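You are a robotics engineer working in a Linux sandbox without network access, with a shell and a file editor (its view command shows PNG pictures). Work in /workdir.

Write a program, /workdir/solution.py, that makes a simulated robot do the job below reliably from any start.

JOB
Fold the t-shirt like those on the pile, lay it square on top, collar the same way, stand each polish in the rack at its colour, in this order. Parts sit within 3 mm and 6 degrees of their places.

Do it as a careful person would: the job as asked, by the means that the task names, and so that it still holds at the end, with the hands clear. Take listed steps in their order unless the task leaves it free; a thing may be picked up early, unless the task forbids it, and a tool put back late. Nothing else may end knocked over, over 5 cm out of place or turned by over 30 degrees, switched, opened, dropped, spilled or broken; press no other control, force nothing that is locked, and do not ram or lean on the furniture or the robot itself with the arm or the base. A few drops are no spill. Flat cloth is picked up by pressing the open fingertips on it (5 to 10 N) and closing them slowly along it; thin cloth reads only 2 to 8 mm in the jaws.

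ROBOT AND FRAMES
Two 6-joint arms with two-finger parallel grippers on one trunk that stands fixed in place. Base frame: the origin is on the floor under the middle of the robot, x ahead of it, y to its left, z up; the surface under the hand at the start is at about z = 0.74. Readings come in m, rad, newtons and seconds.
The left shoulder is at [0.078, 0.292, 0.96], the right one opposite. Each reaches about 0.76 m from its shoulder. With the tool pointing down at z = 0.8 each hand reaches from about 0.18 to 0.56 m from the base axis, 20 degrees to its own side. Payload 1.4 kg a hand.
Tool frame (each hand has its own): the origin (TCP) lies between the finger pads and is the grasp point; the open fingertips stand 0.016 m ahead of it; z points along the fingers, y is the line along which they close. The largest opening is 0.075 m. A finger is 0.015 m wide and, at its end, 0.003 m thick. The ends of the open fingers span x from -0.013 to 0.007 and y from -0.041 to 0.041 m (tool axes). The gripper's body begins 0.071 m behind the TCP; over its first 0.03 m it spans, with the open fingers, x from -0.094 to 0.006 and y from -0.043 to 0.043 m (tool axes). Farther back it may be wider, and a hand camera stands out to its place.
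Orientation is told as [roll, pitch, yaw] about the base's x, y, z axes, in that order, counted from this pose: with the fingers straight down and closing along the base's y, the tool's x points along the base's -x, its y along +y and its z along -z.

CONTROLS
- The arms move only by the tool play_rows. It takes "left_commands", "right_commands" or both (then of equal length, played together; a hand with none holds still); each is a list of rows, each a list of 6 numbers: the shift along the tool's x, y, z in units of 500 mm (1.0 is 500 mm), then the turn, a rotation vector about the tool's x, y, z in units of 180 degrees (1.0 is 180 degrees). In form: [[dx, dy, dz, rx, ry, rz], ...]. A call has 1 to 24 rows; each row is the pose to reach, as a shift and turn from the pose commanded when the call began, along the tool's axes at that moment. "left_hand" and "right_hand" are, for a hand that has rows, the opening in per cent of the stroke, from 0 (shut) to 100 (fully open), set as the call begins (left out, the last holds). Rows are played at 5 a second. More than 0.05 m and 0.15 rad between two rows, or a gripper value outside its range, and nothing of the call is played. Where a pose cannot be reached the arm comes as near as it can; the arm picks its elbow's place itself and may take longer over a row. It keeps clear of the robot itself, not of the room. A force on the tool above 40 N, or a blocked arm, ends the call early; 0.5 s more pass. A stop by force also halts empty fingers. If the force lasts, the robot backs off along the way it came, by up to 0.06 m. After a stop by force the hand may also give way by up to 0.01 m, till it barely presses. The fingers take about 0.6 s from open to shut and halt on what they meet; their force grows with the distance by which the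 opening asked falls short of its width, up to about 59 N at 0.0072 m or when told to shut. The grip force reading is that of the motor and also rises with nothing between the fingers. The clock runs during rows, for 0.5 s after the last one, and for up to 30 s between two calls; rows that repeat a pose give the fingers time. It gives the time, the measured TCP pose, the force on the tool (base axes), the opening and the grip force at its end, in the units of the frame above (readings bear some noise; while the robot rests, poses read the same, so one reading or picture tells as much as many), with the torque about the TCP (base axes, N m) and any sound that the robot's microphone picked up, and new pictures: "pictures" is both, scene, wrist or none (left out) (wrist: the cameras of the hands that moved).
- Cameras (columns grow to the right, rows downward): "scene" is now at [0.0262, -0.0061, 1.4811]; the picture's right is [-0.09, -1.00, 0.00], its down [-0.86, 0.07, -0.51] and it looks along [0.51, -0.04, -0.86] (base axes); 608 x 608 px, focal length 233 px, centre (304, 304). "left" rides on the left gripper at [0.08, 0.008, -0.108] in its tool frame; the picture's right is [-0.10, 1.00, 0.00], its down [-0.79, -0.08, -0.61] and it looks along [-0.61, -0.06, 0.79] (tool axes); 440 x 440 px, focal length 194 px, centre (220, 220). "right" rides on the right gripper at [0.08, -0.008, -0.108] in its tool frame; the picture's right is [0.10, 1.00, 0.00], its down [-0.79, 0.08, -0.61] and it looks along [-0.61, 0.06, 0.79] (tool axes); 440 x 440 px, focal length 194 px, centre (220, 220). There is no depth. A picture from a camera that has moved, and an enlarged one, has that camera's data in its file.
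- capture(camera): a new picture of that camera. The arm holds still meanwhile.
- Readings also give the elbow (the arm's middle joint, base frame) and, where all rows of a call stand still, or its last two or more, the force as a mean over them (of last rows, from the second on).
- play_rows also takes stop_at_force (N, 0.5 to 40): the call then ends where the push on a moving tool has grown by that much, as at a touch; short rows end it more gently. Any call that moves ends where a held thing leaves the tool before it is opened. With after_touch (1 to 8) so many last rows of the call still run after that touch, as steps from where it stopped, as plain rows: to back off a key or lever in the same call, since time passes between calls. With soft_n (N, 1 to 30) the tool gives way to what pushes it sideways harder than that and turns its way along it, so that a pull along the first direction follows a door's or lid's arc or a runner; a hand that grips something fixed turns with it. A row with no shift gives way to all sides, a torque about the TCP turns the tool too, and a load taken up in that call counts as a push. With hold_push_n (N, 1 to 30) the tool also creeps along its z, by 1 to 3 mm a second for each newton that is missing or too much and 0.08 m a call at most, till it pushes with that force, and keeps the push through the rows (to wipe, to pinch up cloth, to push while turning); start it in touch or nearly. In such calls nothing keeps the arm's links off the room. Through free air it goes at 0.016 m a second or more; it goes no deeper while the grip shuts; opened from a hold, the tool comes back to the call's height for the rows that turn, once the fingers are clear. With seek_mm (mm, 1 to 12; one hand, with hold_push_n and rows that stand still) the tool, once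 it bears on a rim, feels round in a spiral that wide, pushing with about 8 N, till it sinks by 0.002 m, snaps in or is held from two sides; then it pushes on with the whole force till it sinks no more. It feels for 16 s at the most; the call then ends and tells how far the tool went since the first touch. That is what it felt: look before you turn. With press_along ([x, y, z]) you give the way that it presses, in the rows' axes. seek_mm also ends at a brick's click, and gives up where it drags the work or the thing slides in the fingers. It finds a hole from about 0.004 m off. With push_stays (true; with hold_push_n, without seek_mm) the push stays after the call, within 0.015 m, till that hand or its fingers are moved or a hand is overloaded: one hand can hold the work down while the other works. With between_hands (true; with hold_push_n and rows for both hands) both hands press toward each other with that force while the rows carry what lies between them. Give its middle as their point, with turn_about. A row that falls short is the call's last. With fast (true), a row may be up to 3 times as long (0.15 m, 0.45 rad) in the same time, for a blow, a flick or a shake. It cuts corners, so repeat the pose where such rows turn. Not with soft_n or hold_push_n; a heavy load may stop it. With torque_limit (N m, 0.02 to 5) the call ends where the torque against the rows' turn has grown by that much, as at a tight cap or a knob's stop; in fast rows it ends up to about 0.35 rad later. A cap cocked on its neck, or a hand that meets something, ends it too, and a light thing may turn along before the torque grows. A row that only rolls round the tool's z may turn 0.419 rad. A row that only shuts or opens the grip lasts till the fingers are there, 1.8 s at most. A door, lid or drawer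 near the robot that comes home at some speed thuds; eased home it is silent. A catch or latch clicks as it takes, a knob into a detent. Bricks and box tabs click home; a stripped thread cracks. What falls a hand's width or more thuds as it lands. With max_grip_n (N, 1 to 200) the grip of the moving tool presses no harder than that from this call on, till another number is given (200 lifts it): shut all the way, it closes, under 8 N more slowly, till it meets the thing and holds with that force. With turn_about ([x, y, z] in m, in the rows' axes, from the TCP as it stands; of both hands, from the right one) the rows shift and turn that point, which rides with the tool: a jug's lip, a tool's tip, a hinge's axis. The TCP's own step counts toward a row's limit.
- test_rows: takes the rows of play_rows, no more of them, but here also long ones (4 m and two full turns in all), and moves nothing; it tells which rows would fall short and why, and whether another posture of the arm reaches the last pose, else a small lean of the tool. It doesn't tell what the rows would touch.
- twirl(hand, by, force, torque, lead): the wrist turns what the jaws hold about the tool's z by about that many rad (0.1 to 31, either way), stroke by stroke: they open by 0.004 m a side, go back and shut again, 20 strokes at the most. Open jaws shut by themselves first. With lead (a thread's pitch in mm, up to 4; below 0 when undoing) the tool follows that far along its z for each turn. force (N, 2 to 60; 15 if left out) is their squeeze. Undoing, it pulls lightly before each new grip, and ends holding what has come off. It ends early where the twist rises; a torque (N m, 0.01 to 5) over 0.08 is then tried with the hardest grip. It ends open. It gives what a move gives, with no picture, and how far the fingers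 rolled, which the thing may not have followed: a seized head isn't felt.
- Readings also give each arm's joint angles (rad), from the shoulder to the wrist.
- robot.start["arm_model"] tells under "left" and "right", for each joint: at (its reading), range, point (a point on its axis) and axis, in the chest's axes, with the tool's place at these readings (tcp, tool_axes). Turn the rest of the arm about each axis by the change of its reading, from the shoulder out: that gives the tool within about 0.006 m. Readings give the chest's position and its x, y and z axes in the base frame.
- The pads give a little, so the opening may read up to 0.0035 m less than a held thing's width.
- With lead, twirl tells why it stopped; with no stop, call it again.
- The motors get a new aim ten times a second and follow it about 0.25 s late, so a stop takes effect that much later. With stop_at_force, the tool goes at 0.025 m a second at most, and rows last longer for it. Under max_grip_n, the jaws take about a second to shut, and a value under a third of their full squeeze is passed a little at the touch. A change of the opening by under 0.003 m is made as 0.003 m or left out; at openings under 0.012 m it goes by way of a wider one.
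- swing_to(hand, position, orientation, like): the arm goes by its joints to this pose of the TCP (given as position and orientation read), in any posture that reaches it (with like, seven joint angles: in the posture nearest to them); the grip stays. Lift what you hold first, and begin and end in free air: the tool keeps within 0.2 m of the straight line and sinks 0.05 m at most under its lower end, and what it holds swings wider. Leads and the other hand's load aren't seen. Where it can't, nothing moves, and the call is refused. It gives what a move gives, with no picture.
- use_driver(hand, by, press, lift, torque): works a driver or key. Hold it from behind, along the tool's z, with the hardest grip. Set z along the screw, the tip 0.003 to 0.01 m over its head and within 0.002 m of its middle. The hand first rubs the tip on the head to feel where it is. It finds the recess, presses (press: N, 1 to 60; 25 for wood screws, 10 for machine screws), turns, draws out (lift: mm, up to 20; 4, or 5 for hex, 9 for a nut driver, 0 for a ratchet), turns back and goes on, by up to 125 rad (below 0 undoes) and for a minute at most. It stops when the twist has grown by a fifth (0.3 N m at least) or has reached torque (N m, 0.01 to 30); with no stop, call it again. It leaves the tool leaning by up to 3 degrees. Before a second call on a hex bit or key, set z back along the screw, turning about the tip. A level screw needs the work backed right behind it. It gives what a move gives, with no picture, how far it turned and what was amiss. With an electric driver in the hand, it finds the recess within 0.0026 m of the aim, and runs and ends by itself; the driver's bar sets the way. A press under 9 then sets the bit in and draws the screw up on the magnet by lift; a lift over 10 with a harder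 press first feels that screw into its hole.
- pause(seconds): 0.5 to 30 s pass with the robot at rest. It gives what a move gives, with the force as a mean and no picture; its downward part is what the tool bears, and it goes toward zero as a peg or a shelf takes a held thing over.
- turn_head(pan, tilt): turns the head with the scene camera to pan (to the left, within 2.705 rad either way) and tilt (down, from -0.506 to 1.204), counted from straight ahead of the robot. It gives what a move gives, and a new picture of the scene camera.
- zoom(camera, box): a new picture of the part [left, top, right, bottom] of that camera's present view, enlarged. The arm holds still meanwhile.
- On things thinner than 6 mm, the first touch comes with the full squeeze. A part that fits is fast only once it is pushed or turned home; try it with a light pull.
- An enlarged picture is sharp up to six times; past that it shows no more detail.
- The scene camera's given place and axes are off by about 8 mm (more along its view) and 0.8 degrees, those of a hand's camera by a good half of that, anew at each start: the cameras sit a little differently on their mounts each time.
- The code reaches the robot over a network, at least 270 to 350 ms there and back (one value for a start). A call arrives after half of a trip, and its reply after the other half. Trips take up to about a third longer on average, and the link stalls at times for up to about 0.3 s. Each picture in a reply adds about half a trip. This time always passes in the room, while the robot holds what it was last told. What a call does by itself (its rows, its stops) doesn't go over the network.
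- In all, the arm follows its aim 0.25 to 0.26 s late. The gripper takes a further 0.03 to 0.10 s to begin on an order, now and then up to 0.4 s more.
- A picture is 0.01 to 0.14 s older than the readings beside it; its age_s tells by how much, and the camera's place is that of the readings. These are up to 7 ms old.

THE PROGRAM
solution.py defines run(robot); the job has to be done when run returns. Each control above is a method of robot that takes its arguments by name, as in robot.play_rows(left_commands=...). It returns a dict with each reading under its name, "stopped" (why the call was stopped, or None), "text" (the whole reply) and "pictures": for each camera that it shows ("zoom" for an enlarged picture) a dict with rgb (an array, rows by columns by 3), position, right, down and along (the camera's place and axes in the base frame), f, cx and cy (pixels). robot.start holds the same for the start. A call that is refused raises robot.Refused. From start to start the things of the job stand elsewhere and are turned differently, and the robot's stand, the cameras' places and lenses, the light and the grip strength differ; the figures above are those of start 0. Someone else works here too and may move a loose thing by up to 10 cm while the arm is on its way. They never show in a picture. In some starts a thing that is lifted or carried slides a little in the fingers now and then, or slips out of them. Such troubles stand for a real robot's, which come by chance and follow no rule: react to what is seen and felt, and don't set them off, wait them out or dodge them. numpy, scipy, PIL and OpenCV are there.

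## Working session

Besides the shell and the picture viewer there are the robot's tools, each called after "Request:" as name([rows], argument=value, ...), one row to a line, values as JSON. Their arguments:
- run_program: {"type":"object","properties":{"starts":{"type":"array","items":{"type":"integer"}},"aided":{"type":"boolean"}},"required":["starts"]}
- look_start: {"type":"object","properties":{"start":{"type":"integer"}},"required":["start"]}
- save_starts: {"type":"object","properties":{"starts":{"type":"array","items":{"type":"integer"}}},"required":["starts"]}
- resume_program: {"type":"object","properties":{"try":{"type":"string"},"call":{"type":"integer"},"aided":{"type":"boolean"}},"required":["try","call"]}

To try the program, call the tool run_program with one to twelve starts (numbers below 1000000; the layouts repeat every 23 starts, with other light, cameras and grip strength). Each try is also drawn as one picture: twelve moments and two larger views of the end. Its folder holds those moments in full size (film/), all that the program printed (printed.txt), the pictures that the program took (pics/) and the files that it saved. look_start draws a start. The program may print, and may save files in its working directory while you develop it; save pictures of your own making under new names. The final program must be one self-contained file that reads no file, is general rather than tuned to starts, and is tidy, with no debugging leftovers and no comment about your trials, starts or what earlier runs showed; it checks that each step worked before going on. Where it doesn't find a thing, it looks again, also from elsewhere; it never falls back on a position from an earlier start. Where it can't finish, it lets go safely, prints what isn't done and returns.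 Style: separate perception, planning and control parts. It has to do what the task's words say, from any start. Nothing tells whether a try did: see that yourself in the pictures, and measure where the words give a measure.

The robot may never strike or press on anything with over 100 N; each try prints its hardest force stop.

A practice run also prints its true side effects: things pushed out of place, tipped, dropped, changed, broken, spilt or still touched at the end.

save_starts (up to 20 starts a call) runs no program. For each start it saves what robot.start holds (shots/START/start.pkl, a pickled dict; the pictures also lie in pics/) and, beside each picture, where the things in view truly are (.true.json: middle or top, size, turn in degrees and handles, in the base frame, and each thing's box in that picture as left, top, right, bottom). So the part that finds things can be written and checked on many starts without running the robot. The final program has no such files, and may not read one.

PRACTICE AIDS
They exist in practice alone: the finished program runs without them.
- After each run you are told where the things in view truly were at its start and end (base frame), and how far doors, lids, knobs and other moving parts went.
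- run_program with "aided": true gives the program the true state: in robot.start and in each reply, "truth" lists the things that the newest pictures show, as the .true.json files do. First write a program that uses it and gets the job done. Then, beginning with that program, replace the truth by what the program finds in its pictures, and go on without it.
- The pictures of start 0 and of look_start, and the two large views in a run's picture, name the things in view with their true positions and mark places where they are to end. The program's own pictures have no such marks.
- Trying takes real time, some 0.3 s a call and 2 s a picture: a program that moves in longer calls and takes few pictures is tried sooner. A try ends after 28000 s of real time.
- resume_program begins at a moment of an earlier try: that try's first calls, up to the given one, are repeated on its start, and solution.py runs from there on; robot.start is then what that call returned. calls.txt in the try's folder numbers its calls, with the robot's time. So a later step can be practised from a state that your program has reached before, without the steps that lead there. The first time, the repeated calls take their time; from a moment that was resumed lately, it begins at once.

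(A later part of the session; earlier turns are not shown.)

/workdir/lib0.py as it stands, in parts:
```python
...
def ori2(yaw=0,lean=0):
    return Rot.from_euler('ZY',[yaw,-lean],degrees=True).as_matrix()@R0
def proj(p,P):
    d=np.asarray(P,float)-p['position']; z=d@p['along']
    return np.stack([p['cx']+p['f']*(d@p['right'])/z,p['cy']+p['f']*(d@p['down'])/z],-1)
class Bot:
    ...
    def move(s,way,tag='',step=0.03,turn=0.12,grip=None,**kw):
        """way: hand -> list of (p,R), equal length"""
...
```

View /workdir/m.png

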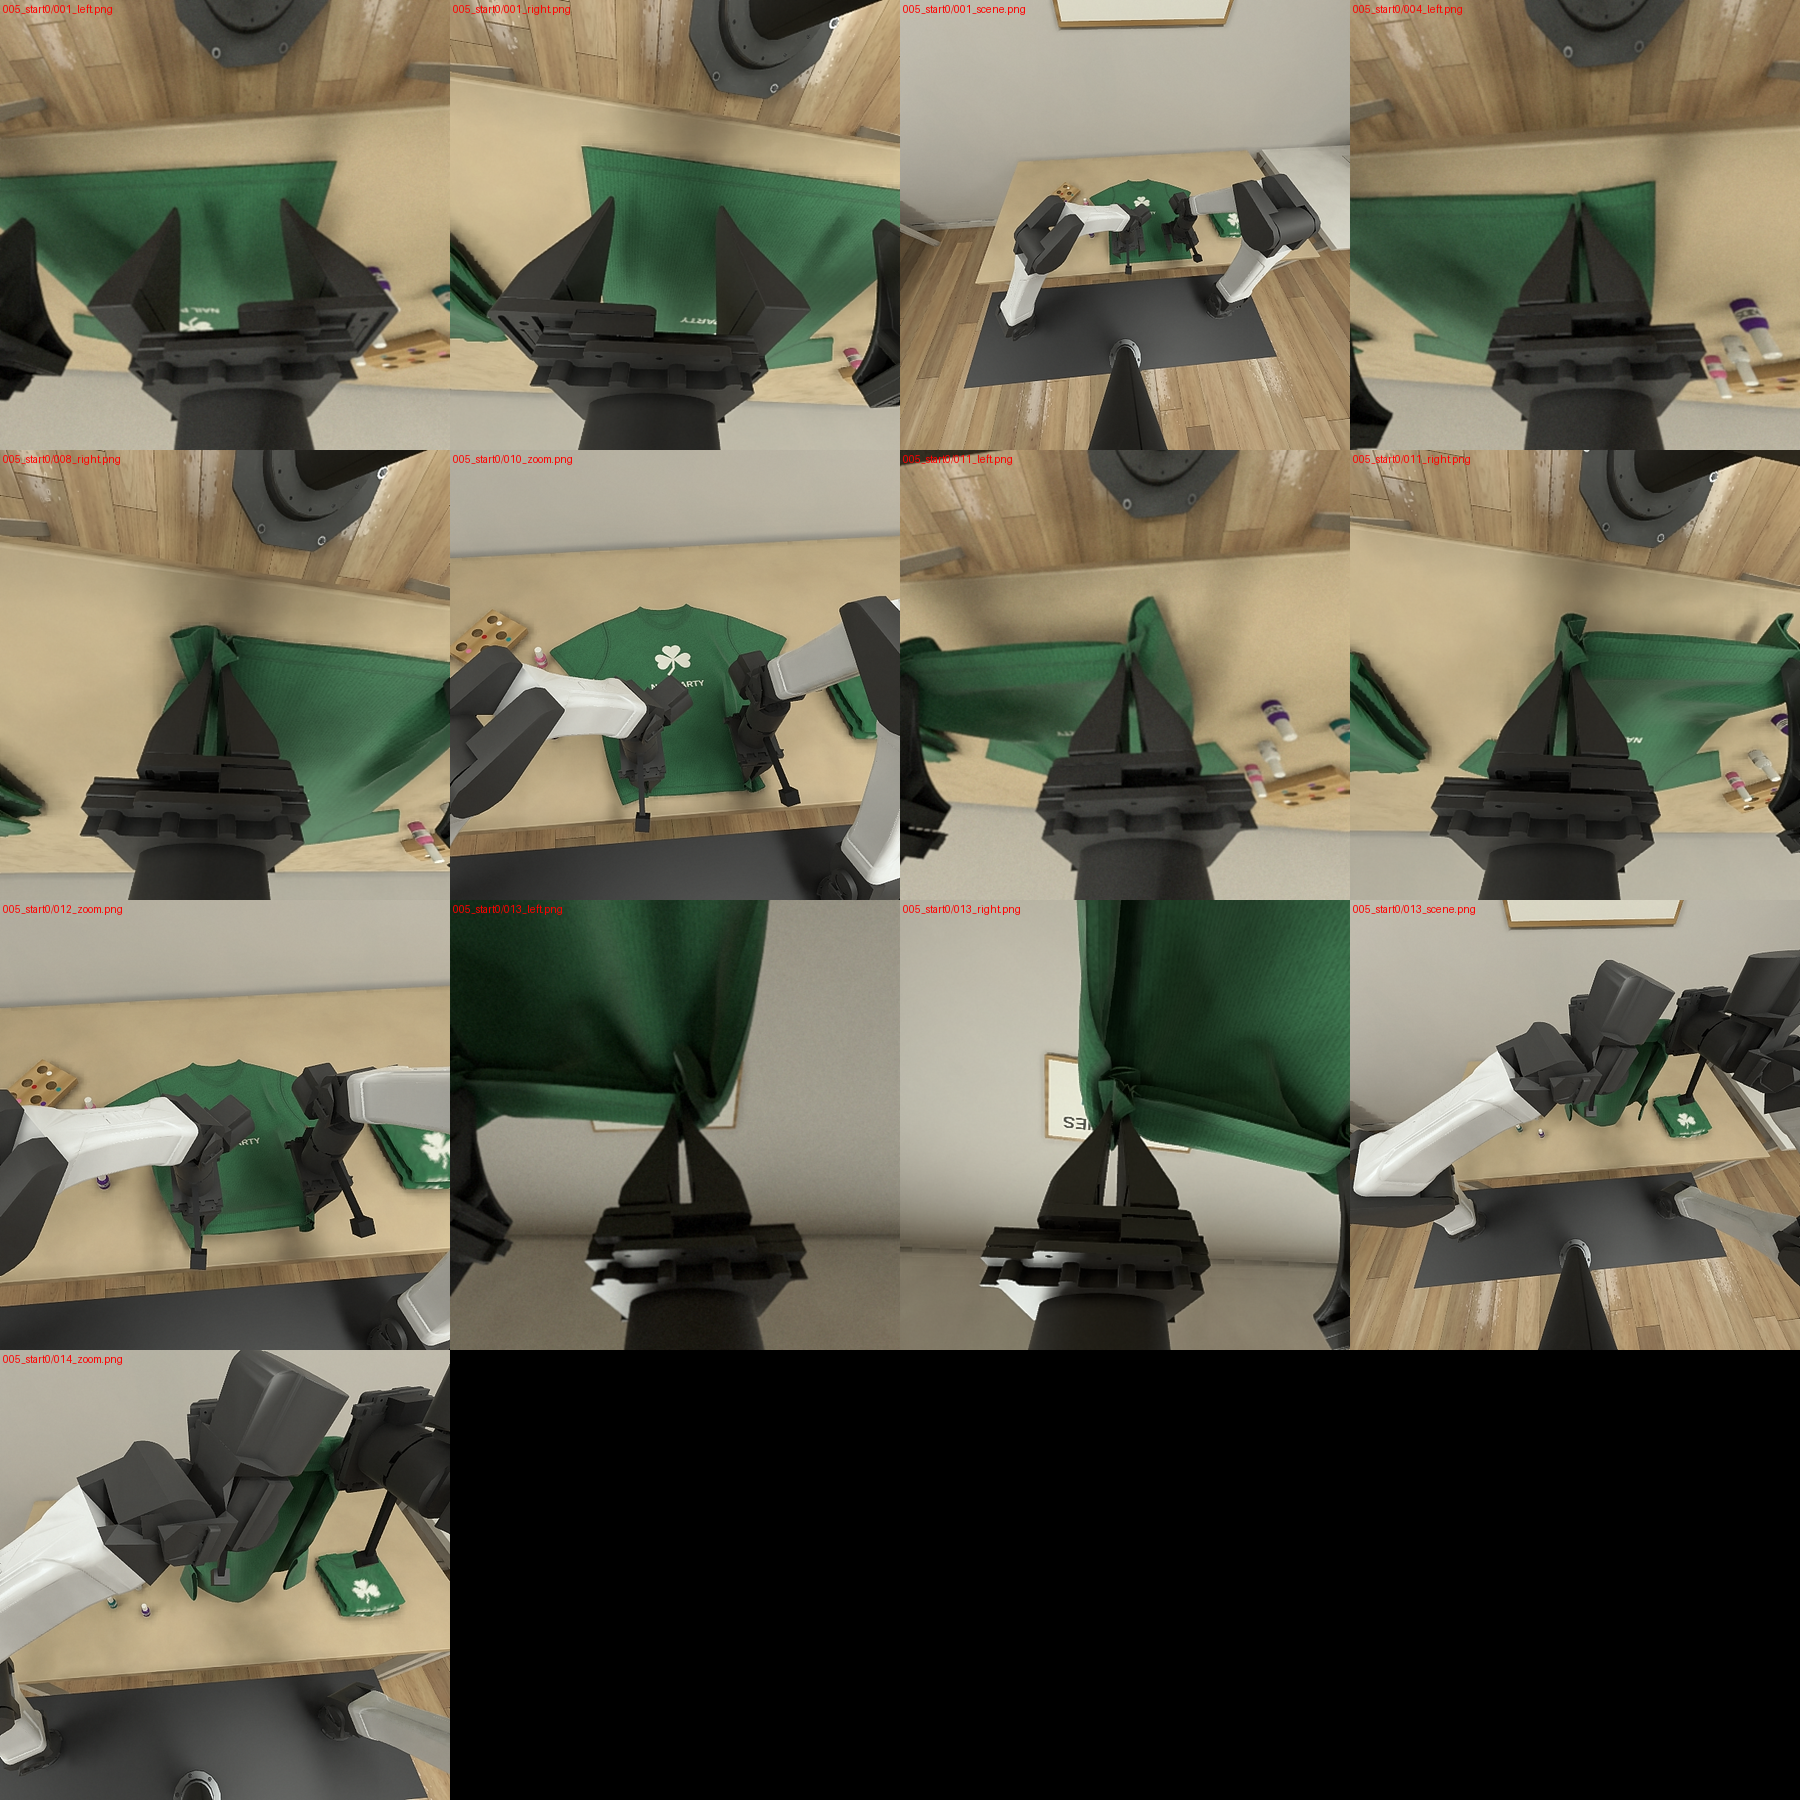

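```bash
cd /workdir; which gcc g++ cc clang; python3 -c "import numba" ; python3 -c "import mujoco"; cat > e2.py <<'E'
def run(robot):
    b=Bot(robot)
    out=[]
    b.move({'left':[([0.12,0.60,0.98],ori2(50,0))],'right':[([0.10,-0.58,0.98],ori2(-50,0))]},'park',step=0.048,turn=0.14)
    r=robot.turn_head(pan=-0.15,tilt=1.05); b.cam=r['pictures']['scene']; out.append(r); b.last=r
    f=b.cam['f']
    for c,h in (((0.46,-0.14,0.74),0.48*f),((0.42,-0.56,0.76),0.28*f),((0.46,0.25,0.76),0.33*f)):
        u,v=proj(b.cam,c); out.append(robot.zoom(camera='scene',box=[int(u-h),int(v-h),int(u+h),int(v+h)]))
    pickle.dump(out,open('survey.pkl','wb'))
E
cat lib0.py e2.py > solution.py
```

```text
which: no gcc in (/usr/local/sbin:/usr/local/bin:/usr/sbin:/usr/bin:/sbin:/bin)
which: no g++ in (/usr/local/sbin:/usr/local/bin:/usr/sbin:/usr/bin:/sbin:/bin)
which: no cc in (/usr/local/sbin:/usr/local/bin:/usr/sbin:/usr/bin:/sbin:/bin)
which: no clang in (/usr/local/sbin:/usr/local/bin:/usr/sbin:/usr/bin:/sbin:/bin)
Traceback (most recent call last):
  File "<string>", line 1, in <module>
    import numba
ModuleNotFoundError: No module named 'numba'
```

Request:
run_program(starts=[1,2,3,4,5,6], aided=true)

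```text
start 1: the program ran to its end; ended at 7 s after 5 calls; force stops 0; side effects: none; picture: runs/006_start1/film.png
truly, at the start (base frame, m): green t-shirt middle [0.474, -0.14, 0.742], its own corners (two of the hem, then the upper outer ends) [[0.214, 0.042, 0.742], [0.214, -0.322, 0.743], [0.601, -0.415, 0.743], [0.601, 0.134, 0.743]], the middle of its top edge [0.698, -0.14, 0.742], 100% lying open; party rack middle [0.635, 0.263, 0.75], turned -119.0 degrees; party polish middle [0.43, 0.134, 0.766], turned -119.0 degrees; party polish middle [0.46, 0.405, 0.766], turned -133.0 degrees; party polish middle [0.395, 0.313, 0.766], turned 53.0 degrees; party polish middle [0.4, 0.182, 0.766], turned -104.0 degrees; party polish middle [0.423, 0.23, 0.766], turned 84.0 degrees
truly, at the end (base frame, m): green t-shirt middle [0.474, -0.14, 0.742], its own corners (two of the hem, then the upper outer ends) [[0.214, 0.042, 0.742], [0.214, -0.322, 0.743], [0.601, -0.415, 0.743], [0.601, 0.134, 0.743]], the middle of its top edge [0.698, -0.14, 0.742], 100% lying open; party rack middle [0.635, 0.263, 0.75], turned -119.0 degrees; party polish middle [0.43, 0.134, 0.766], turned -119.0 degrees; party polish middle [0.46, 0.405, 0.766], turned -133.0 degrees; party polish middle [0.395, 0.313, 0.766], turned 53.0 degrees; party polish middle [0.4, 0.182, 0.766], turned -104.0 degrees; party polish middle [0.423, 0.23, 0.766], turned 84.0 degrees; folded green t-shirt middle [0.425, -0.569, 0.771], turned -102.0 degrees; folded green t-shirt middle [0.423, -0.569, 0.75], turned -105.0 degrees
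   3.1 park l p [0.1205 0.5991 0.9805] err [ 0.5 -0.9  0.5] rot [-0.   0.  -0.2] F [-0.5, -5.1, -3.1] gap 0.0749 0.1 
   3.1 park r p [ 0.1    -0.5794  0.9803] err [0.  0.6 0.3] rot [-0.6 -0.1 -0.1] F [-1.3, 8.8, -3.3] gap 0.0749 0.1

start 2: the program ran to its end; ended at 6 s after 5 calls; force stops 0; side effects: none; picture: runs/006_start2/film.png
truly, at the start (base frame, m): green t-shirt middle [0.524, -0.14, 0.742], its own corners (two of the hem, then the upper outer ends) [[0.264, 0.042, 0.742], [0.264, -0.322, 0.743], [0.651, -0.414, 0.743], [0.651, 0.134, 0.743]], the middle of its top edge [0.748, -0.14, 0.742], 100% lying open; party rack middle [0.618, 0.291, 0.75], turned 122.0 degrees; party polish middle [0.403, 0.13, 0.766], turned -125.0 degrees; party polish middle [0.461, 0.252, 0.766], turned -101.0 degrees; party polish middle [0.411, 0.31, 0.766], turned 132.0 degrees; party polish middle [0.454, 0.127, 0.766], turned 166.0 degrees; party polish middle [0.298, 0.149, 0.766], turned 95.0 degrees
truly, at the end (base frame, m): green t-shirt middle [0.524, -0.14, 0.742], its own corners (two of the hem, then the upper outer ends) [[0.264, 0.042, 0.742], [0.264, -0.322, 0.743], [0.651, -0.414, 0.743], [0.651, 0.134, 0.743]], the middle of its top edge [0.748, -0.14, 0.742], 100% lying open; party rack middle [0.618, 0.291, 0.75], turned 122.0 degrees; party polish middle [0.403, 0.13, 0.766], turned -125.0 degrees; party polish middle [0.461, 0.252, 0.766], turned -101.0 degrees; party polish middle [0.411, 0.31, 0.766], turned 132.0 degrees; party polish middle [0.454, 0.127, 0.766], turned 166.0 degrees; party polish middle [0.298, 0.149, 0.766], turned 95.0 degrees; folded green t-shirt middle [0.417, -0.561, 0.771], turned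 -93.0 degrees; folded green t-shirt middle [0.414, -0.561, 0.75], turned -96.0 degrees
   3.1 park l p [0.1206 0.5989 0.9788] err [ 0.6 -1.1 -1.2] rot [ 0.3  0.1 -0.3] F [-1.1, -3.5, -1.2] gap 0.075 0.0 
   3.1 park r p [ 0.1014 -0.5797  0.9793] err [ 1.4  0.3 -0.7] rot [-0.3 -0.   0.5] F [0.2, 7.0, -3.5] gap 0.075 0.1

start 3: the program ran to its end; ended at 6 s after 5 calls; force stops 0; side effects: none; picture: runs/006_start3/film.png
truly, at the start (base frame, m): green t-shirt middle [0.524, -0.19, 0.742], its own corners (two of the hem, then the upper outer ends) [[0.264, -0.008, 0.742], [0.264, -0.372, 0.743], [0.651, -0.464, 0.743], [0.651, 0.084, 0.743]], the middle of its top edge [0.748, -0.19, 0.742], 100% lying open; party rack middle [0.646, 0.189, 0.75], turned -76.0 degrees; party polish middle [0.464, 0.069, 0.766], turned 118.0 degrees; party polish middle [0.522, 0.242, 0.766], turned 92.0 degrees; party polish middle [0.411, 0.251, 0.766], turned 106.0 degrees; party polish middle [0.507, 0.193, 0.766], turned -79.0 degrees; party polish middle [0.322, 0.105, 0.766], turned -50.0 degrees
truly, at the end (base frame, m): green t-shirt middle [0.524, -0.19, 0.742], its own corners (two of the hem, then the upper outer ends) [[0.264, -0.008, 0.742], [0.264, -0.372, 0.743], [0.651, -0.464, 0.743], [0.651, 0.084, 0.743]], the middle of its top edge [0.748, -0.19, 0.742], 100% lying open; party rack middle [0.646, 0.189, 0.75], turned -76.0 degrees; party polish middle [0.464, 0.069, 0.766], turned 118.0 degrees; party polish middle [0.522, 0.242, 0.766], turned 92.0 degrees; party polish middle [0.411, 0.251, 0.766], turned 106.0 degrees; party polish middle [0.507, 0.193, 0.766], turned -79.0 degrees; party polish middle [0.322, 0.105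, 0.766], turned -50.0 degrees; folded green t-shirt middle [0.44, -0.597, 0.771], turned -96.0 degrees; folded green t-shirt middle [0.438, -0.599, 0.75], turned -99.0 degrees
   2.9 park l p [0.1196 0.5987 0.98  ] err [-0.4 -1.3  0. ] rot [ 0.3 -0.1  0. ] F [-1.2, -6.8, -4.1] gap 0.075 0.0 
   2.9 park r p [ 0.0994 -0.5796  0.9806] err [-0.6  0.4  0.6] rot [-0.6 -0.1 -0. ] F [-2.2, 7.1, -3.9] gap 0.075 0.0

start 4: the program ran to its end; ended at 6 s after 5 calls; force stops 0; side effects: none; picture: runs/006_start4/film.png
truly, at the start (base frame, m): green t-shirt middle [0.474, -0.19, 0.742], its own corners (two of the hem, then the upper outer ends) [[0.214, -0.008, 0.742], [0.214, -0.372, 0.743], [0.601, -0.465, 0.743], [0.601, 0.084, 0.743]], the middle of its top edge [0.698, -0.19, 0.742], 100% lying open; party rack middle [0.582, 0.183, 0.75], turned -103.0 degrees; party polish middle [0.456, 0.105, 0.766], turned 20.0 degrees; party polish middle [0.439, 0.251, 0.766], turned 99.0 degrees; party polish middle [0.379, 0.299, 0.766], turned -127.0 degrees; party polish middle [0.391, 0.199, 0.766], turned 173.0 degrees; party polish middle [0.296, 0.147, 0.766], turned 142.0 degrees
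truly, at the end (base frame, m): green t-shirt middle [0.474, -0.19, 0.742], its own corners (two of the hem, then the upper outer ends) [[0.214, -0.008, 0.742], [0.214, -0.372, 0.743], [0.601, -0.465, 0.743], [0.601, 0.084, 0.743]], the middle of its top edge [0.698, -0.19, 0.742], 100% lying open; party rack middle [0.582, 0.183, 0.75], turned -103.0 degrees; party polish middle [0.456, 0.105, 0.766], turned 20.0 degrees; party polish middle [0.439, 0.251, 0.766], turned 99.0 degrees; party polish middle [0.379, 0.299, 0.766], turned -127.0 degrees; party polish middle [0.391, 0.199, 0.766], turned 173.0 degrees; party polish middle [0.296, 0.147, 0.766], turned 142.0 degrees; folded green t-shirt middle [0.432, -0.616, 0.771], turned -105.0 degrees; folded green t-shirt middle [0.43, -0.614, 0.75], turned -107.0 degrees
   3.1 park l p [0.1182 0.5993 0.9805] err [-1.8 -0.7  0.5] rot [ 0.3 -0.   0. ] F [-1.2, -6.3, -3.4] gap 0.0749 0.1 
   3.1 park r p [ 0.0987 -0.5771  0.9787] err [-1.3  2.9 -1.3] rot [-0.2 -0.   0.2] F [-0.1, 3.9, -1.4] gap 0.0749 0.0

start 5: the program ran to its end; ended at 6 s after 5 calls; force stops 0; side effects: none; picture: runs/006_start5/film.png
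truly, at the start (base frame, m): green t-shirt middle [0.474, -0.14, 0.742], its own corners (two of the hem, then the upper outer ends) [[0.214, 0.042, 0.742], [0.214, -0.322, 0.743], [0.601, -0.415, 0.743], [0.601, 0.134, 0.743]], the middle of its top edge [0.698, -0.14, 0.742], 100% lying open; party rack middle [0.706, 0.308, 0.75], turned 113.0 degrees; party polish middle [0.354, 0.146, 0.766], turned -64.0 degrees; party polish middle [0.568, 0.283, 0.766], turned 169.0 degrees; party polish middle [0.23, 0.141, 0.766], turned 128.0 degrees; party polish middle [0.492, 0.351, 0.766], turned 132.0 degrees; party polish middle [0.48, 0.203, 0.766], turned 23.0 degrees
truly, at the end (base frame, m): green t-shirt middle [0.474, -0.14, 0.742], its own corners (two of the hem, then the upper outer ends) [[0.214, 0.042, 0.742], [0.214, -0.322, 0.743], [0.601, -0.415, 0.743], [0.601, 0.134, 0.743]], the middle of its top edge [0.698, -0.14, 0.742], 100% lying open; party rack middle [0.706, 0.308, 0.75], turned 113.0 degrees; party polish middle [0.354, 0.146, 0.766], turned -64.0 degrees; party polish middle [0.568, 0.283, 0.766], turned 169.0 degrees; party polish middle [0.23, 0.141, 0.766], turned 128.0 degrees; party polish middle [0.492, 0.351, 0.766], turned 132.0 degrees; party polish middle [0.48, 0.203, 0.766], turned 23.0 degrees; folded green t-shirt middle [0.455, -0.578, 0.771], turned -119.0 degrees; folded green t-shirt middle [0.455, -0.569, 0.75], turned -122.0 degrees
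   3.3 park l p [0.1198 0.6    0.9798] err [-0.2  0.  -0.2] rot [ 0.2  0.2 -0.1] F [-0.8, -6.4, -2.9] gap 0.075 0.2 
   3.3 park r p [ 0.1006 -0.5778  0.9787] err [ 0.6  2.2 -1.3] rot [-0.2  0.2 -0.2] F [-0.5, 6.8, -3.4] gap 0.075 0.2

start 6: the program ran to its end; ended at 6 s after 5 calls; force stops 0; side effects: none; picture: runs/006_start6/film.png
truly, at the start (base frame, m): green t-shirt middle [0.474, -0.14, 0.742], its own corners (two of the hem, then the upper outer ends) [[0.214, 0.042, 0.742], [0.214, -0.322, 0.743], [0.601, -0.415, 0.743], [0.601, 0.134, 0.743]], the middle of its top edge [0.698, -0.14, 0.742], 100% lying open; party rack middle [0.658, 0.25, 0.75], turned -2.0 degrees; party polish middle [0.483, 0.172, 0.766], turned 52.0 degrees; party polish middle [0.375, 0.39, 0.766], turned -83.0 degrees; party polish middle [0.322, 0.253, 0.766], turned 37.0 degrees; party polish middle [0.446, 0.102, 0.766], turned 98.0 degrees; party polish middle [0.302, 0.154, 0.766], turned -87.0 degrees
truly, at the end (base frame, m): green t-shirt middle [0.474, -0.14, 0.742], its own corners (two of the hem, then the upper outer ends) [[0.214, 0.042, 0.742], [0.214, -0.322, 0.743], [0.601, -0.415, 0.743], [0.601, 0.134, 0.743]], the middle of its top edge [0.698, -0.14, 0.742], 100% lying open; party rack middle [0.658, 0.25, 0.75], turned -2.0 degrees; party polish middle [0.483, 0.172, 0.766], turned 52.0 degrees; party polish middle [0.375, 0.39, 0.766], turned -83.0 degrees; party polish middle [0.322, 0.253, 0.766], turned 37.0 degrees; party polish middle [0.446, 0.102, 0.766], turned 98.0 degrees; party polish middle [0.302, 0.154, 0.766], turned -87.0 degrees; folded green t-shirt middle [0.4, -0.562, 0.771], turned -108.0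 degrees; folded green t-shirt middle [0.399, -0.559, 0.75], turned -110.0 degrees
   3.1 park l p [0.1205 0.5994 0.9796] err [ 0.5 -0.6 -0.4] rot [0.2 0.2 0.2] F [-1.5, -5.1, -3.6] gap 0.075 0.0 
   3.1 park r p [ 0.1    -0.5785  0.9802] err [0.  1.5 0.2] rot [-0.4  0.2 -0. ] F [-1.1, 6.2, -2.5] gap 0.075 0.0
```

```bash
cd /workdir; ls -la --time-style=full-iso runs/*/film.png
```

```text
-rw-r--r-- 1 agent agent 673691 1970-01-01 00:00:00.000000000 +0000 runs/004_start0/film.png
-rw-r--r-- 1 agent agent 653551 1970-01-01 00:00:00.000000000 +0000 runs/005_start0/film.png
-rw-r--r-- 1 agent agent 662973 1970-01-01 00:00:00.000000000 +0000 runs/006_start1/film.png
-rw-r--r-- 1 agent agent 675637 1970-01-01 00:00:00.000000000 +0000 runs/006_start2/film.png
-rw-r--r-- 1 agent agent 669069 1970-01-01 00:00:00.000000000 +0000 runs/006_start3/film.png
-rw-r--r-- 1 agent agent 653276 1970-01-01 00:00:00.000000000 +0000 runs/006_start4/film.png
-rw-r--r-- 1 agent agent 665823 1970-01-01 00:00:00.000000000 +0000 runs/006_start5/film.png
-rw-r--r-- 1 agent agent 630773 1970-01-01 00:00:00.000000000 +0000 runs/006_start6/film.png
```

Request:
run_program(starts=[0,7,8,9,10,11,12,13,14,15,16,17], aided=true)

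```text
start 0: the program ran to its end; ended at 6 s after 5 calls; force stops 0; side effects: none; picture: runs/007_start0/film.png
truly, at the start (base frame, m): green t-shirt middle [0.524, -0.14, 0.742], its own corners (two of the hem, then the upper outer ends) [[0.264, 0.042, 0.742], [0.264, -0.322, 0.743], [0.651, -0.415, 0.743], [0.651, 0.134, 0.743]], the middle of its top edge [0.748, -0.14, 0.742], 100% lying open; party rack middle [0.665, 0.279, 0.75], turned -38.0 degrees; party polish middle [0.597, 0.154, 0.766], turned -81.0 degrees; party polish middle [0.514, 0.343, 0.766], turned 145.0 degrees; party polish middle [0.514, 0.15, 0.766], turned -52.0 degrees; party polish middle [0.415, 0.123, 0.766], turned -143.0 degrees; party polish middle [0.452, 0.228, 0.766], turned 179.0 degrees
truly, at the end (base frame, m): green t-shirt middle [0.524, -0.14, 0.742], its own corners (two of the hem, then the upper outer ends) [[0.264, 0.042, 0.742], [0.264, -0.322, 0.743], [0.651, -0.415, 0.743], [0.651, 0.134, 0.743]], the middle of its top edge [0.748, -0.14, 0.742], 100% lying open; party rack middle [0.665, 0.279, 0.75], turned -38.0 degrees; party polish middle [0.597, 0.154, 0.766], turned -81.0 degrees; party polish middle [0.514, 0.343, 0.766], turned 145.0 degrees; party polish middle [0.514, 0.15, 0.766], turned -52.0 degrees; party polish middle [0.415, 0.123, 0.766], turned -143.0 degrees; party polish middle [0.452, 0.228, 0.766], turned 179.0 degrees; folded green t-shirt middle [0.472, -0.57, 0.771], turned -85.0 degrees; folded green t-shirt middle [0.473, -0.563, 0.75], turned -87.0 degrees
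   3.1 park l p [0.1224 0.5998 0.9818] err [ 2.4 -0.2  1.8] rot [ 0.3  0.2 -0.3] F [-0.8, -6.6, -3.3] gap 0.0749 0.0 
   3.1 park r p [ 0.0999 -0.5787  0.9829] err [-0.1  1.3  2.9] rot [-0.2  0.1 -0.1] F [-0.9, 6.0, -3.6] gap 0.0749 0.1

start 7: the program ran to its end; ended at 6 s after 5 calls; force stops 0; side effects: none; picture: runs/007_start7/film.png
truly, at the start (base frame, m): green t-shirt middle [0.474, -0.14, 0.742], its own corners (two of the hem, then the upper outer ends) [[0.214, 0.042, 0.742], [0.214, -0.322, 0.743], [0.601, -0.415, 0.743], [0.601, 0.134, 0.743]], the middle of its top edge [0.698, -0.14, 0.742], 100% lying open; party rack middle [0.586, 0.323, 0.75], turned -94.0 degrees; party polish middle [0.423, 0.164, 0.766], turned -18.0 degrees; party polish middle [0.482, 0.243, 0.766], turned -123.0 degrees; party polish middle [0.269, 0.148, 0.766], turned 21.0 degrees; party polish middle [0.353, 0.166, 0.766], turned -58.0 degrees; party polish middle [0.32, 0.108, 0.766], turned -174.0 degrees
truly, at the end (base frame, m): green t-shirt middle [0.474, -0.14, 0.742], its own corners (two of the hem, then the upper outer ends) [[0.214, 0.042, 0.742], [0.214, -0.322, 0.743], [0.601, -0.415, 0.743], [0.601, 0.134, 0.743]], the middle of its top edge [0.698, -0.14, 0.742], 100% lying open; party rack middle [0.586, 0.323, 0.75], turned -94.0 degrees; party polish middle [0.423, 0.164, 0.766], turned -18.0 degrees; party polish middle [0.482, 0.243, 0.766], turned -123.0 degrees; party polish middle [0.269, 0.148, 0.766], turned 21.0 degrees; party polish middle [0.353, 0.166, 0.766], turned -58.0 degrees; party polish middle [0.32, 0.108, 0.766], turned -174.0 degrees; folded green t-shirt middle [0.406, -0.563, 0.771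], turned -67.0 degrees; folded green t-shirt middle [0.404, -0.559, 0.75], turned -70.0 degrees
   3.3 park l p [0.1209 0.6009 0.9782] err [ 0.9  0.9 -1.8] rot [-0.2  0.1 -0.4] F [1.2, 4.7, 1.4] gap 0.0749 0.2 
   3.3 park r p [ 0.0969 -0.5784  0.9785] err [-3.1  1.6 -1.5] rot [-0.1  0.1  0.1] F [0.6, 6.6, -3.6] gap 0.0749 0.1

start 8: the program ran to its end; ended at 6 s after 5 calls; force stops 0; side effects: none; picture: runs/007_start8/film.png
truly, at the start (base frame, m): green t-shirt middle [0.524, -0.19, 0.742], its own corners (two of the hem, then the upper outer ends) [[0.264, -0.008, 0.742], [0.264, -0.372, 0.743], [0.651, -0.465, 0.743], [0.651, 0.084, 0.743]], the middle of its top edge [0.748, -0.19, 0.742], 100% lying open; party rack middle [0.63, 0.266, 0.75], turned 125.0 degrees; party polish middle [0.51, 0.017, 0.766], turned -118.0 degrees; party polish middle [0.456, 0.251, 0.766], turned -107.0 degrees; party polish middle [0.364, 0.285, 0.766], turned 77.0 degrees; party polish middle [0.504, 0.138, 0.766], turned -107.0 degrees; party polish middle [0.33, 0.126, 0.766], turned 34.0 degrees
truly, at the end (base frame, m): green t-shirt middle [0.524, -0.19, 0.742], its own corners (two of the hem, then the upper outer ends) [[0.264, -0.008, 0.742], [0.264, -0.372, 0.743], [0.651, -0.465, 0.743], [0.651, 0.084, 0.743]], the middle of its top edge [0.748, -0.19, 0.742], 100% lying open; party rack middle [0.63, 0.266, 0.75], turned 125.0 degrees; party polish middle [0.51, 0.017, 0.766], turned -118.0 degrees; party polish middle [0.456, 0.251, 0.766], turned -107.0 degrees; party polish middle [0.364, 0.285, 0.766], turned 77.0 degrees; party polish middle [0.504, 0.138, 0.766], turned -107.0 degrees; party polish middle [0.33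, 0.126, 0.766], turned 34.0 degrees; folded green t-shirt middle [0.437, -0.62, 0.771], turned -88.0 degrees; folded green t-shirt middle [0.434, -0.615, 0.75], turned -91.0 degrees
   3.1 park l p [0.1209 0.6007 0.9806] err [0.9 0.7 0.6] rot [0.3 0.1 0.1] F [-1.6, -5.8, -2.1] gap 0.075 0.0 
   3.1 park r p [ 0.0996 -0.5802  0.9794] err [-0.4 -0.2 -0.6] rot [-0.3 -0.1  0.3] F [-0.8, 6.6, -3.1] gap 0.075 0.1

start 9: the program ran to its end; ended at 7 s after 5 calls; force stops 0; side effects: none; picture: runs/007_start9/film.png
truly, at the start (base frame, m): green t-shirt middle [0.524, -0.14, 0.742], its own corners (two of the hem, then the upper outer ends) [[0.264, 0.042, 0.742], [0.264, -0.322, 0.743], [0.651, -0.415, 0.743], [0.651, 0.134, 0.743]], the middle of its top edge [0.748, -0.14, 0.742], 100% lying open; party rack middle [0.65, 0.244, 0.75], turned -108.0 degrees; party polish middle [0.386, 0.123, 0.766], turned -107.0 degrees; party polish middle [0.456, 0.318, 0.766], turned 63.0 degrees; party polish middle [0.354, 0.316, 0.766], turned -3.0 degrees; party polish middle [0.526, 0.242, 0.766], turned 148.0 degrees; party polish middle [0.423, 0.267, 0.766], turned 16.0 degrees
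truly, at the end (base frame, m): green t-shirt middle [0.524, -0.14, 0.742], its own corners (two of the hem, then the upper outer ends) [[0.264, 0.042, 0.742], [0.264, -0.322, 0.743], [0.651, -0.415, 0.743], [0.651, 0.134, 0.743]], the middle of its top edge [0.748, -0.14, 0.742], 100% lying open; party rack middle [0.65, 0.244, 0.75], turned -108.0 degrees; party polish middle [0.386, 0.123, 0.766], turned -107.0 degrees; party polish middle [0.456, 0.318, 0.766], turned 63.0 degrees; party polish middle [0.354, 0.316, 0.766], turned -3.0 degrees; party polish middle [0.526, 0.242, 0.766], turned 148.0 degrees; party polish middle [0.423, 0.267, 0.766], turned 16.0 degrees
   3.3 park l p [0.1172 0.6009 0.981 ] err [-2.8  0.9  1. ] rot [ 0.2  0.  -0.2] F [-0.2, -6.5, -3.1] gap 0.075 0.0 
   3.3 park r p [ 0.102  -0.5813  0.9797] err [ 2.  -1.3 -0.3] rot [-0. -0. -0.] F [-1.6, 6.8, -4.0] gap 0.075 0.2

start 10: the program ran to its end; ended at 7 s after 5 calls; force stops 0; side effects: none; picture: runs/007_start10/film.png
truly, at the start (base frame, m): green t-shirt middle [0.524, -0.09, 0.742], its own corners (two of the hem, then the upper outer ends) [[0.264, 0.092, 0.742], [0.264, -0.272, 0.743], [0.651, -0.365, 0.743], [0.651, 0.184, 0.743]], the middle of its top edge [0.748, -0.09, 0.742], 100% lying open; party rack middle [0.652, 0.314, 0.75], turned -72.0 degrees; party polish middle [0.467, 0.113, 0.766], turned -75.0 degrees; party polish middle [0.435, 0.194, 0.766], turned 32.0 degrees; party polish middle [0.282, 0.239, 0.766], turned -25.0 degrees; party polish middle [0.524, 0.233, 0.766], turned -41.0 degrees; party polish middle [0.339, 0.287, 0.766], turned 15.0 degrees
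truly, at the end (base frame, m): green t-shirt middle [0.524, -0.09, 0.742], its own corners (two of the hem, then the upper outer ends) [[0.264, 0.092, 0.742], [0.264, -0.272, 0.743], [0.651, -0.365, 0.743], [0.651, 0.184, 0.743]], the middle of its top edge [0.748, -0.09, 0.742], 100% lying open; party rack middle [0.652, 0.314, 0.75], turned -72.0 degrees; party polish middle [0.467, 0.113, 0.766], turned -75.0 degrees; party polish middle [0.435, 0.194, 0.766], turned 32.0 degrees; party polish middle [0.282, 0.239, 0.766], turned -25.0 degrees; party polish middle [0.524, 0.233, 0.766], turned -41.0 degrees; party polish middle [0.339, 0.287, 0.766], turned 15.0 degrees; folded green t-shirt middle [0.446, -0.491, 0.771], turned -82.0 degrees; folded green t-shirt middle [0.447, -0.482, 0.75], turned -85.0 degrees
   3.4 park l p [0.1202 0.5982 0.977 ] err [ 0.2 -1.8 -3. ] rot [ 0.2  0.2 -0.2] F [0.4, 4.1, 1.4] gap 0.0751 0.2 
   3.4 park r p [ 0.0998 -0.578   0.9801] err [-0.2  2.   0.1] rot [-0.3  0.1 -0.1] F [-2.2, 8.0, -4.4] gap 0.0751 0.0

start 11: the program ran to its end; ended at 7 s after 5 calls; force stops 0; side effects: none; picture: runs/007_start11/film.png
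truly, at the start (base frame, m): green t-shirt middle [0.474, -0.14, 0.742], its own corners (two of the hem, then the upper outer ends) [[0.214, 0.042, 0.742], [0.214, -0.322, 0.743], [0.601, -0.415, 0.743], [0.601, 0.134, 0.743]], the middle of its top edge [0.698, -0.14, 0.742], 100% lying open; party rack middle [0.578, 0.295, 0.75], turned -33.0 degrees; party polish middle [0.42, 0.113, 0.766], turned -82.0 degrees; party polish middle [0.444, 0.299, 0.766], turned -147.0 degrees; party polish middle [0.265, 0.218, 0.766], turned 102.0 degrees; party polish middle [0.353, 0.131, 0.766], turned -52.0 degrees; party polish middle [0.225, 0.142, 0.766], turned -95.0 degrees
truly, at the end (base frame, m): green t-shirt middle [0.474, -0.14, 0.742], its own corners (two of the hem, then the upper outer ends) [[0.214, 0.042, 0.742], [0.214, -0.322, 0.743], [0.601, -0.415, 0.743], [0.601, 0.134, 0.743]], the middle of its top edge [0.698, -0.14, 0.742], 100% lying open; party rack middle [0.578, 0.295, 0.75], turned -33.0 degrees; party polish middle [0.42, 0.113, 0.766], turned -82.0 degrees; party polish middle [0.444, 0.299, 0.766], turned -147.0 degrees; party polish middle [0.265, 0.218, 0.766], turned 102.0 degrees; party polish middle [0.353, 0.131, 0.766], turned -52.0 degrees; party polish middle [0.225, 0.142, 0.766], turned -95.0 degrees; folded green t-shirt middle [0.482, -0.574, 0.771], turned -59.0 degrees; folded green t-shirt middle [0.477, -0.572, 0.75], turned -62.0 degrees
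   3.2 park l p [0.1185 0.6001 0.9801] err [-1.5  0.1  0.1] rot [ 0.2  0.1 -0.4] F [1.9, 5.6, 1.3] gap 0.0749 0.0 
   3.2 park r p [ 0.0954 -0.5813  0.982 ] err [-4.6 -1.3  2. ] rot [-0.3 -0.1 -0.3] F [1.5, -4.5, 1.8] gap 0.0749 0.1

start 12: the program ran to its end; ended at 6 s after 5 calls; force stops 0; side effects: none; picture: runs/007_start12/film.png
truly, at the start (base frame, m): green t-shirt middle [0.474, -0.14, 0.742], its own corners (two of the hem, then the upper outer ends) [[0.214, 0.042, 0.742], [0.214, -0.322, 0.743], [0.601, -0.415, 0.743], [0.601, 0.134, 0.743]], the middle of its top edge [0.698, -0.14, 0.742], 100% lying open; party rack middle [0.578, 0.24, 0.75], turned -70.0 degrees; party polish middle [0.351, 0.175, 0.766], turned -170.0 degrees; party polish middle [0.365, 0.271, 0.766], turned -148.0 degrees; party polish middle [0.305, 0.34, 0.766], turned 134.0 degrees; party polish middle [0.303, 0.128, 0.766], turned 121.0 degrees; party polish middle [0.313, 0.225, 0.766], turned -105.0 degrees
truly, at the end (base frame, m): green t-shirt middle [0.474, -0.14, 0.742], its own corners (two of the hem, then the upper outer ends) [[0.214, 0.042, 0.742], [0.214, -0.322, 0.743], [0.601, -0.415, 0.743], [0.601, 0.134, 0.743]], the middle of its top edge [0.698, -0.14, 0.742], 100% lying open; party rack middle [0.578, 0.24, 0.75], turned -70.0 degrees; party polish middle [0.351, 0.175, 0.766], turned -170.0 degrees; party polish middle [0.365, 0.271, 0.766], turned -148.0 degrees; party polish middle [0.305, 0.34, 0.766], turned 134.0 degrees; party polish middle [0.303, 0.128, 0.766], turned 121.0 degrees; party polish middle [0.313, 0.225, 0.766], turned -105.0 degrees; folded green t-shirt middle [0.402, -0.561, 0.771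], turned -88.0 degrees; folded green t-shirt middle [0.399, -0.556, 0.75], turned -90.0 degrees
   3.3 park l p [0.1188 0.6002 0.9793] err [-1.2  0.2 -0.7] rot [ 0.1  0.1 -0.3] F [0.7, 1.5, 1.4] gap 0.075 0.1 
   3.3 park r p [ 0.1019 -0.579   0.9764] err [ 1.9  1.  -3.6] rot [-0.1  0.1 -0. ] F [-1.0, 6.8, -4.5] gap 0.075 0.0

start 13: the program ran to its end; ended at 6 s after 5 calls; force stops 0; side effects: none; picture: runs/007_start13/film.png
truly, at the start (base frame, m): green t-shirt middle [0.524, -0.09, 0.742], its own corners (two of the hem, then the upper outer ends) [[0.264, 0.092, 0.742], [0.264, -0.272, 0.743], [0.651, -0.365, 0.743], [0.651, 0.184, 0.743]], the middle of its top edge [0.748, -0.09, 0.742], 100% lying open; party rack middle [0.623, 0.299, 0.75], turned -89.0 degrees; party polish middle [0.451, 0.164, 0.766], turned -11.0 degrees; party polish middle [0.374, 0.321, 0.766], turned -5.0 degrees; party polish middle [0.273, 0.249, 0.766], turned -89.0 degrees; party polish middle [0.504, 0.214, 0.766], turned -139.0 degrees; party polish middle [0.379, 0.194, 0.766], turned -70.0 degrees
truly, at the end (base frame, m): green t-shirt middle [0.524, -0.09, 0.742], its own corners (two of the hem, then the upper outer ends) [[0.264, 0.092, 0.742], [0.264, -0.272, 0.743], [0.651, -0.365, 0.743], [0.651, 0.184, 0.743]], the middle of its top edge [0.748, -0.09, 0.742], 100% lying open; party rack middle [0.623, 0.299, 0.75], turned -89.0 degrees; party polish middle [0.451, 0.164, 0.766], turned -11.0 degrees; party polish middle [0.374, 0.321, 0.766], turned -5.0 degrees; party polish middle [0.273, 0.249, 0.766], turned -89.0 degrees; party polish middle [0.504, 0.214, 0.766], turned -139.0 degrees; party polish middle [0.379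, 0.194, 0.766], turned -70.0 degrees; folded green t-shirt middle [0.434, -0.488, 0.771], turned -86.0 degrees; folded green t-shirt middle [0.433, -0.483, 0.75], turned -89.0 degrees
   3.1 park l p [0.1213 0.6    0.9801] err [1.3 0.  0.1] rot [0.3 0.1 0. ] F [-1.0, -4.2, -1.3] gap 0.075 0.0 
   3.1 park r p [ 0.0993 -0.5775  0.9792] err [-0.7  2.5 -0.8] rot [-0.1  0.2 -0.1] F [-0.3, 5.7, -2.6] gap 0.075 0.0

start 14: the program ran to its end; ended at 6 s after 5 calls; force stops 0; side effects: none; picture: runs/007_start14/film.png
truly, at the start (base frame, m): green t-shirt middle [0.524, -0.14, 0.742], its own corners (two of the hem, then the upper outer ends) [[0.264, 0.042, 0.742], [0.264, -0.322, 0.743], [0.651, -0.414, 0.743], [0.651, 0.134, 0.743]], the middle of its top edge [0.748, -0.14, 0.742], 100% lying open; party rack middle [0.691, 0.243, 0.75], turned 53.0 degrees; party polish middle [0.53, 0.161, 0.766], turned -1.0 degrees; party polish middle [0.564, 0.279, 0.766], turned 105.0 degrees; party polish middle [0.502, 0.3, 0.766], turned 22.0 degrees; party polish middle [0.465, 0.142, 0.766], turned -83.0 degrees; party polish middle [0.509, 0.206, 0.766], turned -61.0 degrees
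truly, at the end (base frame, m): green t-shirt middle [0.524, -0.14, 0.742], its own corners (two of the hem, then the upper outer ends) [[0.264, 0.042, 0.742], [0.264, -0.322, 0.743], [0.651, -0.414, 0.743], [0.651, 0.134, 0.743]], the middle of its top edge [0.748, -0.14, 0.742], 100% lying open; party rack middle [0.691, 0.243, 0.75], turned 53.0 degrees; party polish middle [0.53, 0.161, 0.766], turned -1.0 degrees; party polish middle [0.564, 0.279, 0.766], turned 105.0 degrees; party polish middle [0.502, 0.3, 0.766], turned 22.0 degrees; party polish middle [0.465, 0.142, 0.766], turned -83.0 degrees; party polish middle [0.509, 0.206, 0.766], turned -61.0 degrees
   3.2 park l p [0.1209 0.5978 0.9812] err [ 0.9 -2.2  1.2] rot [-0.1  0.3 -0.7] F [1.0, 5.4, 2.0] gap 0.0749 0.1 
   3.2 park r p [ 0.099  -0.5793  0.9825] err [-1.   0.7  2.5] rot [ 0.1  0.2 -0.3] F [-0.5, 3.5, -2.6] gap 0.0749 0.0

start 15: the program ran to its end; ended at 6 s after 5 calls; force stops 0; side effects: none; picture: runs/007_start15/film.png
truly, at the start (base frame, m): green t-shirt middle [0.474, -0.14, 0.742], its own corners (two of the hem, then the upper outer ends) [[0.214, 0.042, 0.742], [0.214, -0.322, 0.743], [0.601, -0.415, 0.743], [0.601, 0.134, 0.743]], the middle of its top edge [0.698, -0.14, 0.742], 100% lying open; party rack middle [0.579, 0.227, 0.75], turned -97.0 degrees; party polish middle [0.422, 0.255, 0.766], turned 177.0 degrees; party polish middle [0.442, 0.306, 0.766], turned -138.0 degrees; party polish middle [0.339, 0.347, 0.766], turned -35.0 degrees; party polish middle [0.438, 0.191, 0.766], turned 56.0 degrees; party polish middle [0.345, 0.108, 0.766], turned -134.0 degrees
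truly, at the end (base frame, m): green t-shirt middle [0.474, -0.14, 0.742], its own corners (two of the hem, then the upper outer ends) [[0.214, 0.042, 0.742], [0.214, -0.322, 0.743], [0.601, -0.415, 0.743], [0.601, 0.134, 0.743]], the middle of its top edge [0.698, -0.14, 0.742], 100% lying open; party rack middle [0.579, 0.227, 0.75], turned -97.0 degrees; party polish middle [0.422, 0.255, 0.766], turned 177.0 degrees; party polish middle [0.442, 0.306, 0.766], turned -138.0 degrees; party polish middle [0.339, 0.347, 0.766], turned -35.0 degrees; party polish middle [0.438, 0.191, 0.766], turned 56.0 degrees; party polish middle [0.345, 0.108, 0.766], turned -134.0 degrees; folded green t-shirt middle [0.41, -0.541, 0.771], turned -103.0 degrees; folded green t-shirt middle [0.408, -0.541, 0.75], turned -106.0 degrees
   3.3 park l p [0.12   0.5983 0.9798] err [ 0.  -1.7 -0.2] rot [ 0.2 -0.  -0.1] F [-2.6, -6.9, -2.8] gap 0.0749 0.0 
   3.3 park r p [ 0.1009 -0.5801  0.9798] err [ 0.9 -0.1 -0.2] rot [-0.2 -0.1  0.1] F [-1.3, 7.7, -4.5] gap 0.0749 0.0

start 16: the program ran to its end; ended at 6 s after 5 calls; force stops 0; side effects: none; picture: runs/007_start16/film.png
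truly, at the start (base frame, m): green t-shirt middle [0.474, -0.14, 0.742], its own corners (two of the hem, then the upper outer ends) [[0.214, 0.042, 0.742], [0.214, -0.322, 0.743], [0.601, -0.415, 0.743], [0.601, 0.134, 0.743]], the middle of its top edge [0.698, -0.14, 0.742], 100% lying open; party rack middle [0.557, 0.229, 0.75], turned -89.0 degrees; party polish middle [0.344, 0.099, 0.766], turned -64.0 degrees; party polish middle [0.629, 0.341, 0.766], turned -146.0 degrees; party polish middle [0.326, 0.246, 0.766], turned -90.0 degrees; party polish middle [0.413, 0.127, 0.766], turned -31.0 degrees; party polish middle [0.425, 0.259, 0.766], turned 57.0 degrees
truly, at the end (base frame, m): green t-shirt middle [0.474, -0.14, 0.742], its own corners (two of the hem, then the upper outer ends) [[0.214, 0.042, 0.742], [0.214, -0.322, 0.743], [0.601, -0.415, 0.743], [0.601, 0.134, 0.743]], the middle of its top edge [0.698, -0.14, 0.742], 100% lying open; party rack middle [0.557, 0.229, 0.75], turned -89.0 degrees; party polish middle [0.344, 0.099, 0.766], turned -64.0 degrees; party polish middle [0.629, 0.341, 0.766], turned -146.0 degrees; party polish middle [0.326, 0.246, 0.766], turned -90.0 degrees; party polish middle [0.413, 0.127, 0.766], turned -31.0 degrees; party polish middle [0.425, 0.259, 0.766], turned 57.0 degrees; folded green t-shirt middle [0.393, -0.53, 0.771], turned -102.0 degrees; folded green t-shirt middle [0.391, -0.531, 0.75], turned -105.0 degrees
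   3.1 park l p [0.1189 0.5983 0.9811] err [-1.1 -1.7  1.1] rot [ 0.6 -0.3  0.1] F [-1.8, -6.9, -4.2] gap 0.0749 0.1 
   3.1 park r p [ 0.1004 -0.5782  0.9778] err [ 0.4  1.8 -2.2] rot [-0.2  0.1 -0.4] F [-0.9, 7.7, -4.1] gap 0.0749 0.0

start 17: the program ran to its end; ended at 7 s after 5 calls; force stops 0; side effects: none; picture: runs/007_start17/film.png
truly, at the start (base frame, m): green t-shirt middle [0.524, -0.14, 0.742], its own corners (two of the hem, then the upper outer ends) [[0.264, 0.042, 0.742], [0.264, -0.322, 0.743], [0.651, -0.415, 0.743], [0.651, 0.134, 0.743]], the middle of its top edge [0.748, -0.14, 0.742], 100% lying open; party rack middle [0.685, 0.256, 0.75], turned -33.0 degrees; party polish middle [0.505, 0.189, 0.766], turned -81.0 degrees; party polish middle [0.549, 0.368, 0.766], turned 97.0 degrees; party polish middle [0.469, 0.283, 0.766], turned 82.0 degrees; party polish middle [0.448, 0.129, 0.766], turned 153.0 degrees; party polish middle [0.482, 0.07, 0.766], turned -108.0 degrees
truly, at the end (base frame, m): green t-shirt middle [0.524, -0.14, 0.742], its own corners (two of the hem, then the upper outer ends) [[0.264, 0.042, 0.742], [0.264, -0.322, 0.743], [0.651, -0.415, 0.743], [0.651, 0.134, 0.743]], the middle of its top edge [0.748, -0.14, 0.742], 100% lying open; party rack middle [0.685, 0.256, 0.75], turned -33.0 degrees; party polish middle [0.505, 0.189, 0.766], turned -81.0 degrees; party polish middle [0.549, 0.368, 0.766], turned 97.0 degrees; party polish middle [0.469, 0.283, 0.766], turned 82.0 degrees; party polish middle [0.448, 0.129, 0.766], turned 153.0 degrees; party polish middle [0.482, 0.07, 0.766], turned -108.0 degrees; folded green t-shirt middle [0.48, -0.57, 0.771], turned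 -88.0 degrees; folded green t-shirt middle [0.478, -0.566, 0.75], turned -90.0 degrees
   3.1 park l p [0.1216 0.5995 0.9779] err [ 1.6 -0.5 -2.1] rot [-0.2  0.2 -0.4] F [-0.1, -3.9, -2.6] gap 0.075 0.0 
   3.1 park r p [ 0.1009 -0.5775  0.9809] err [0.9 2.5 0.9] rot [-0.   0.   0.1] F [-1.0, 7.1, -4.1] gap 0.075 0.1
```

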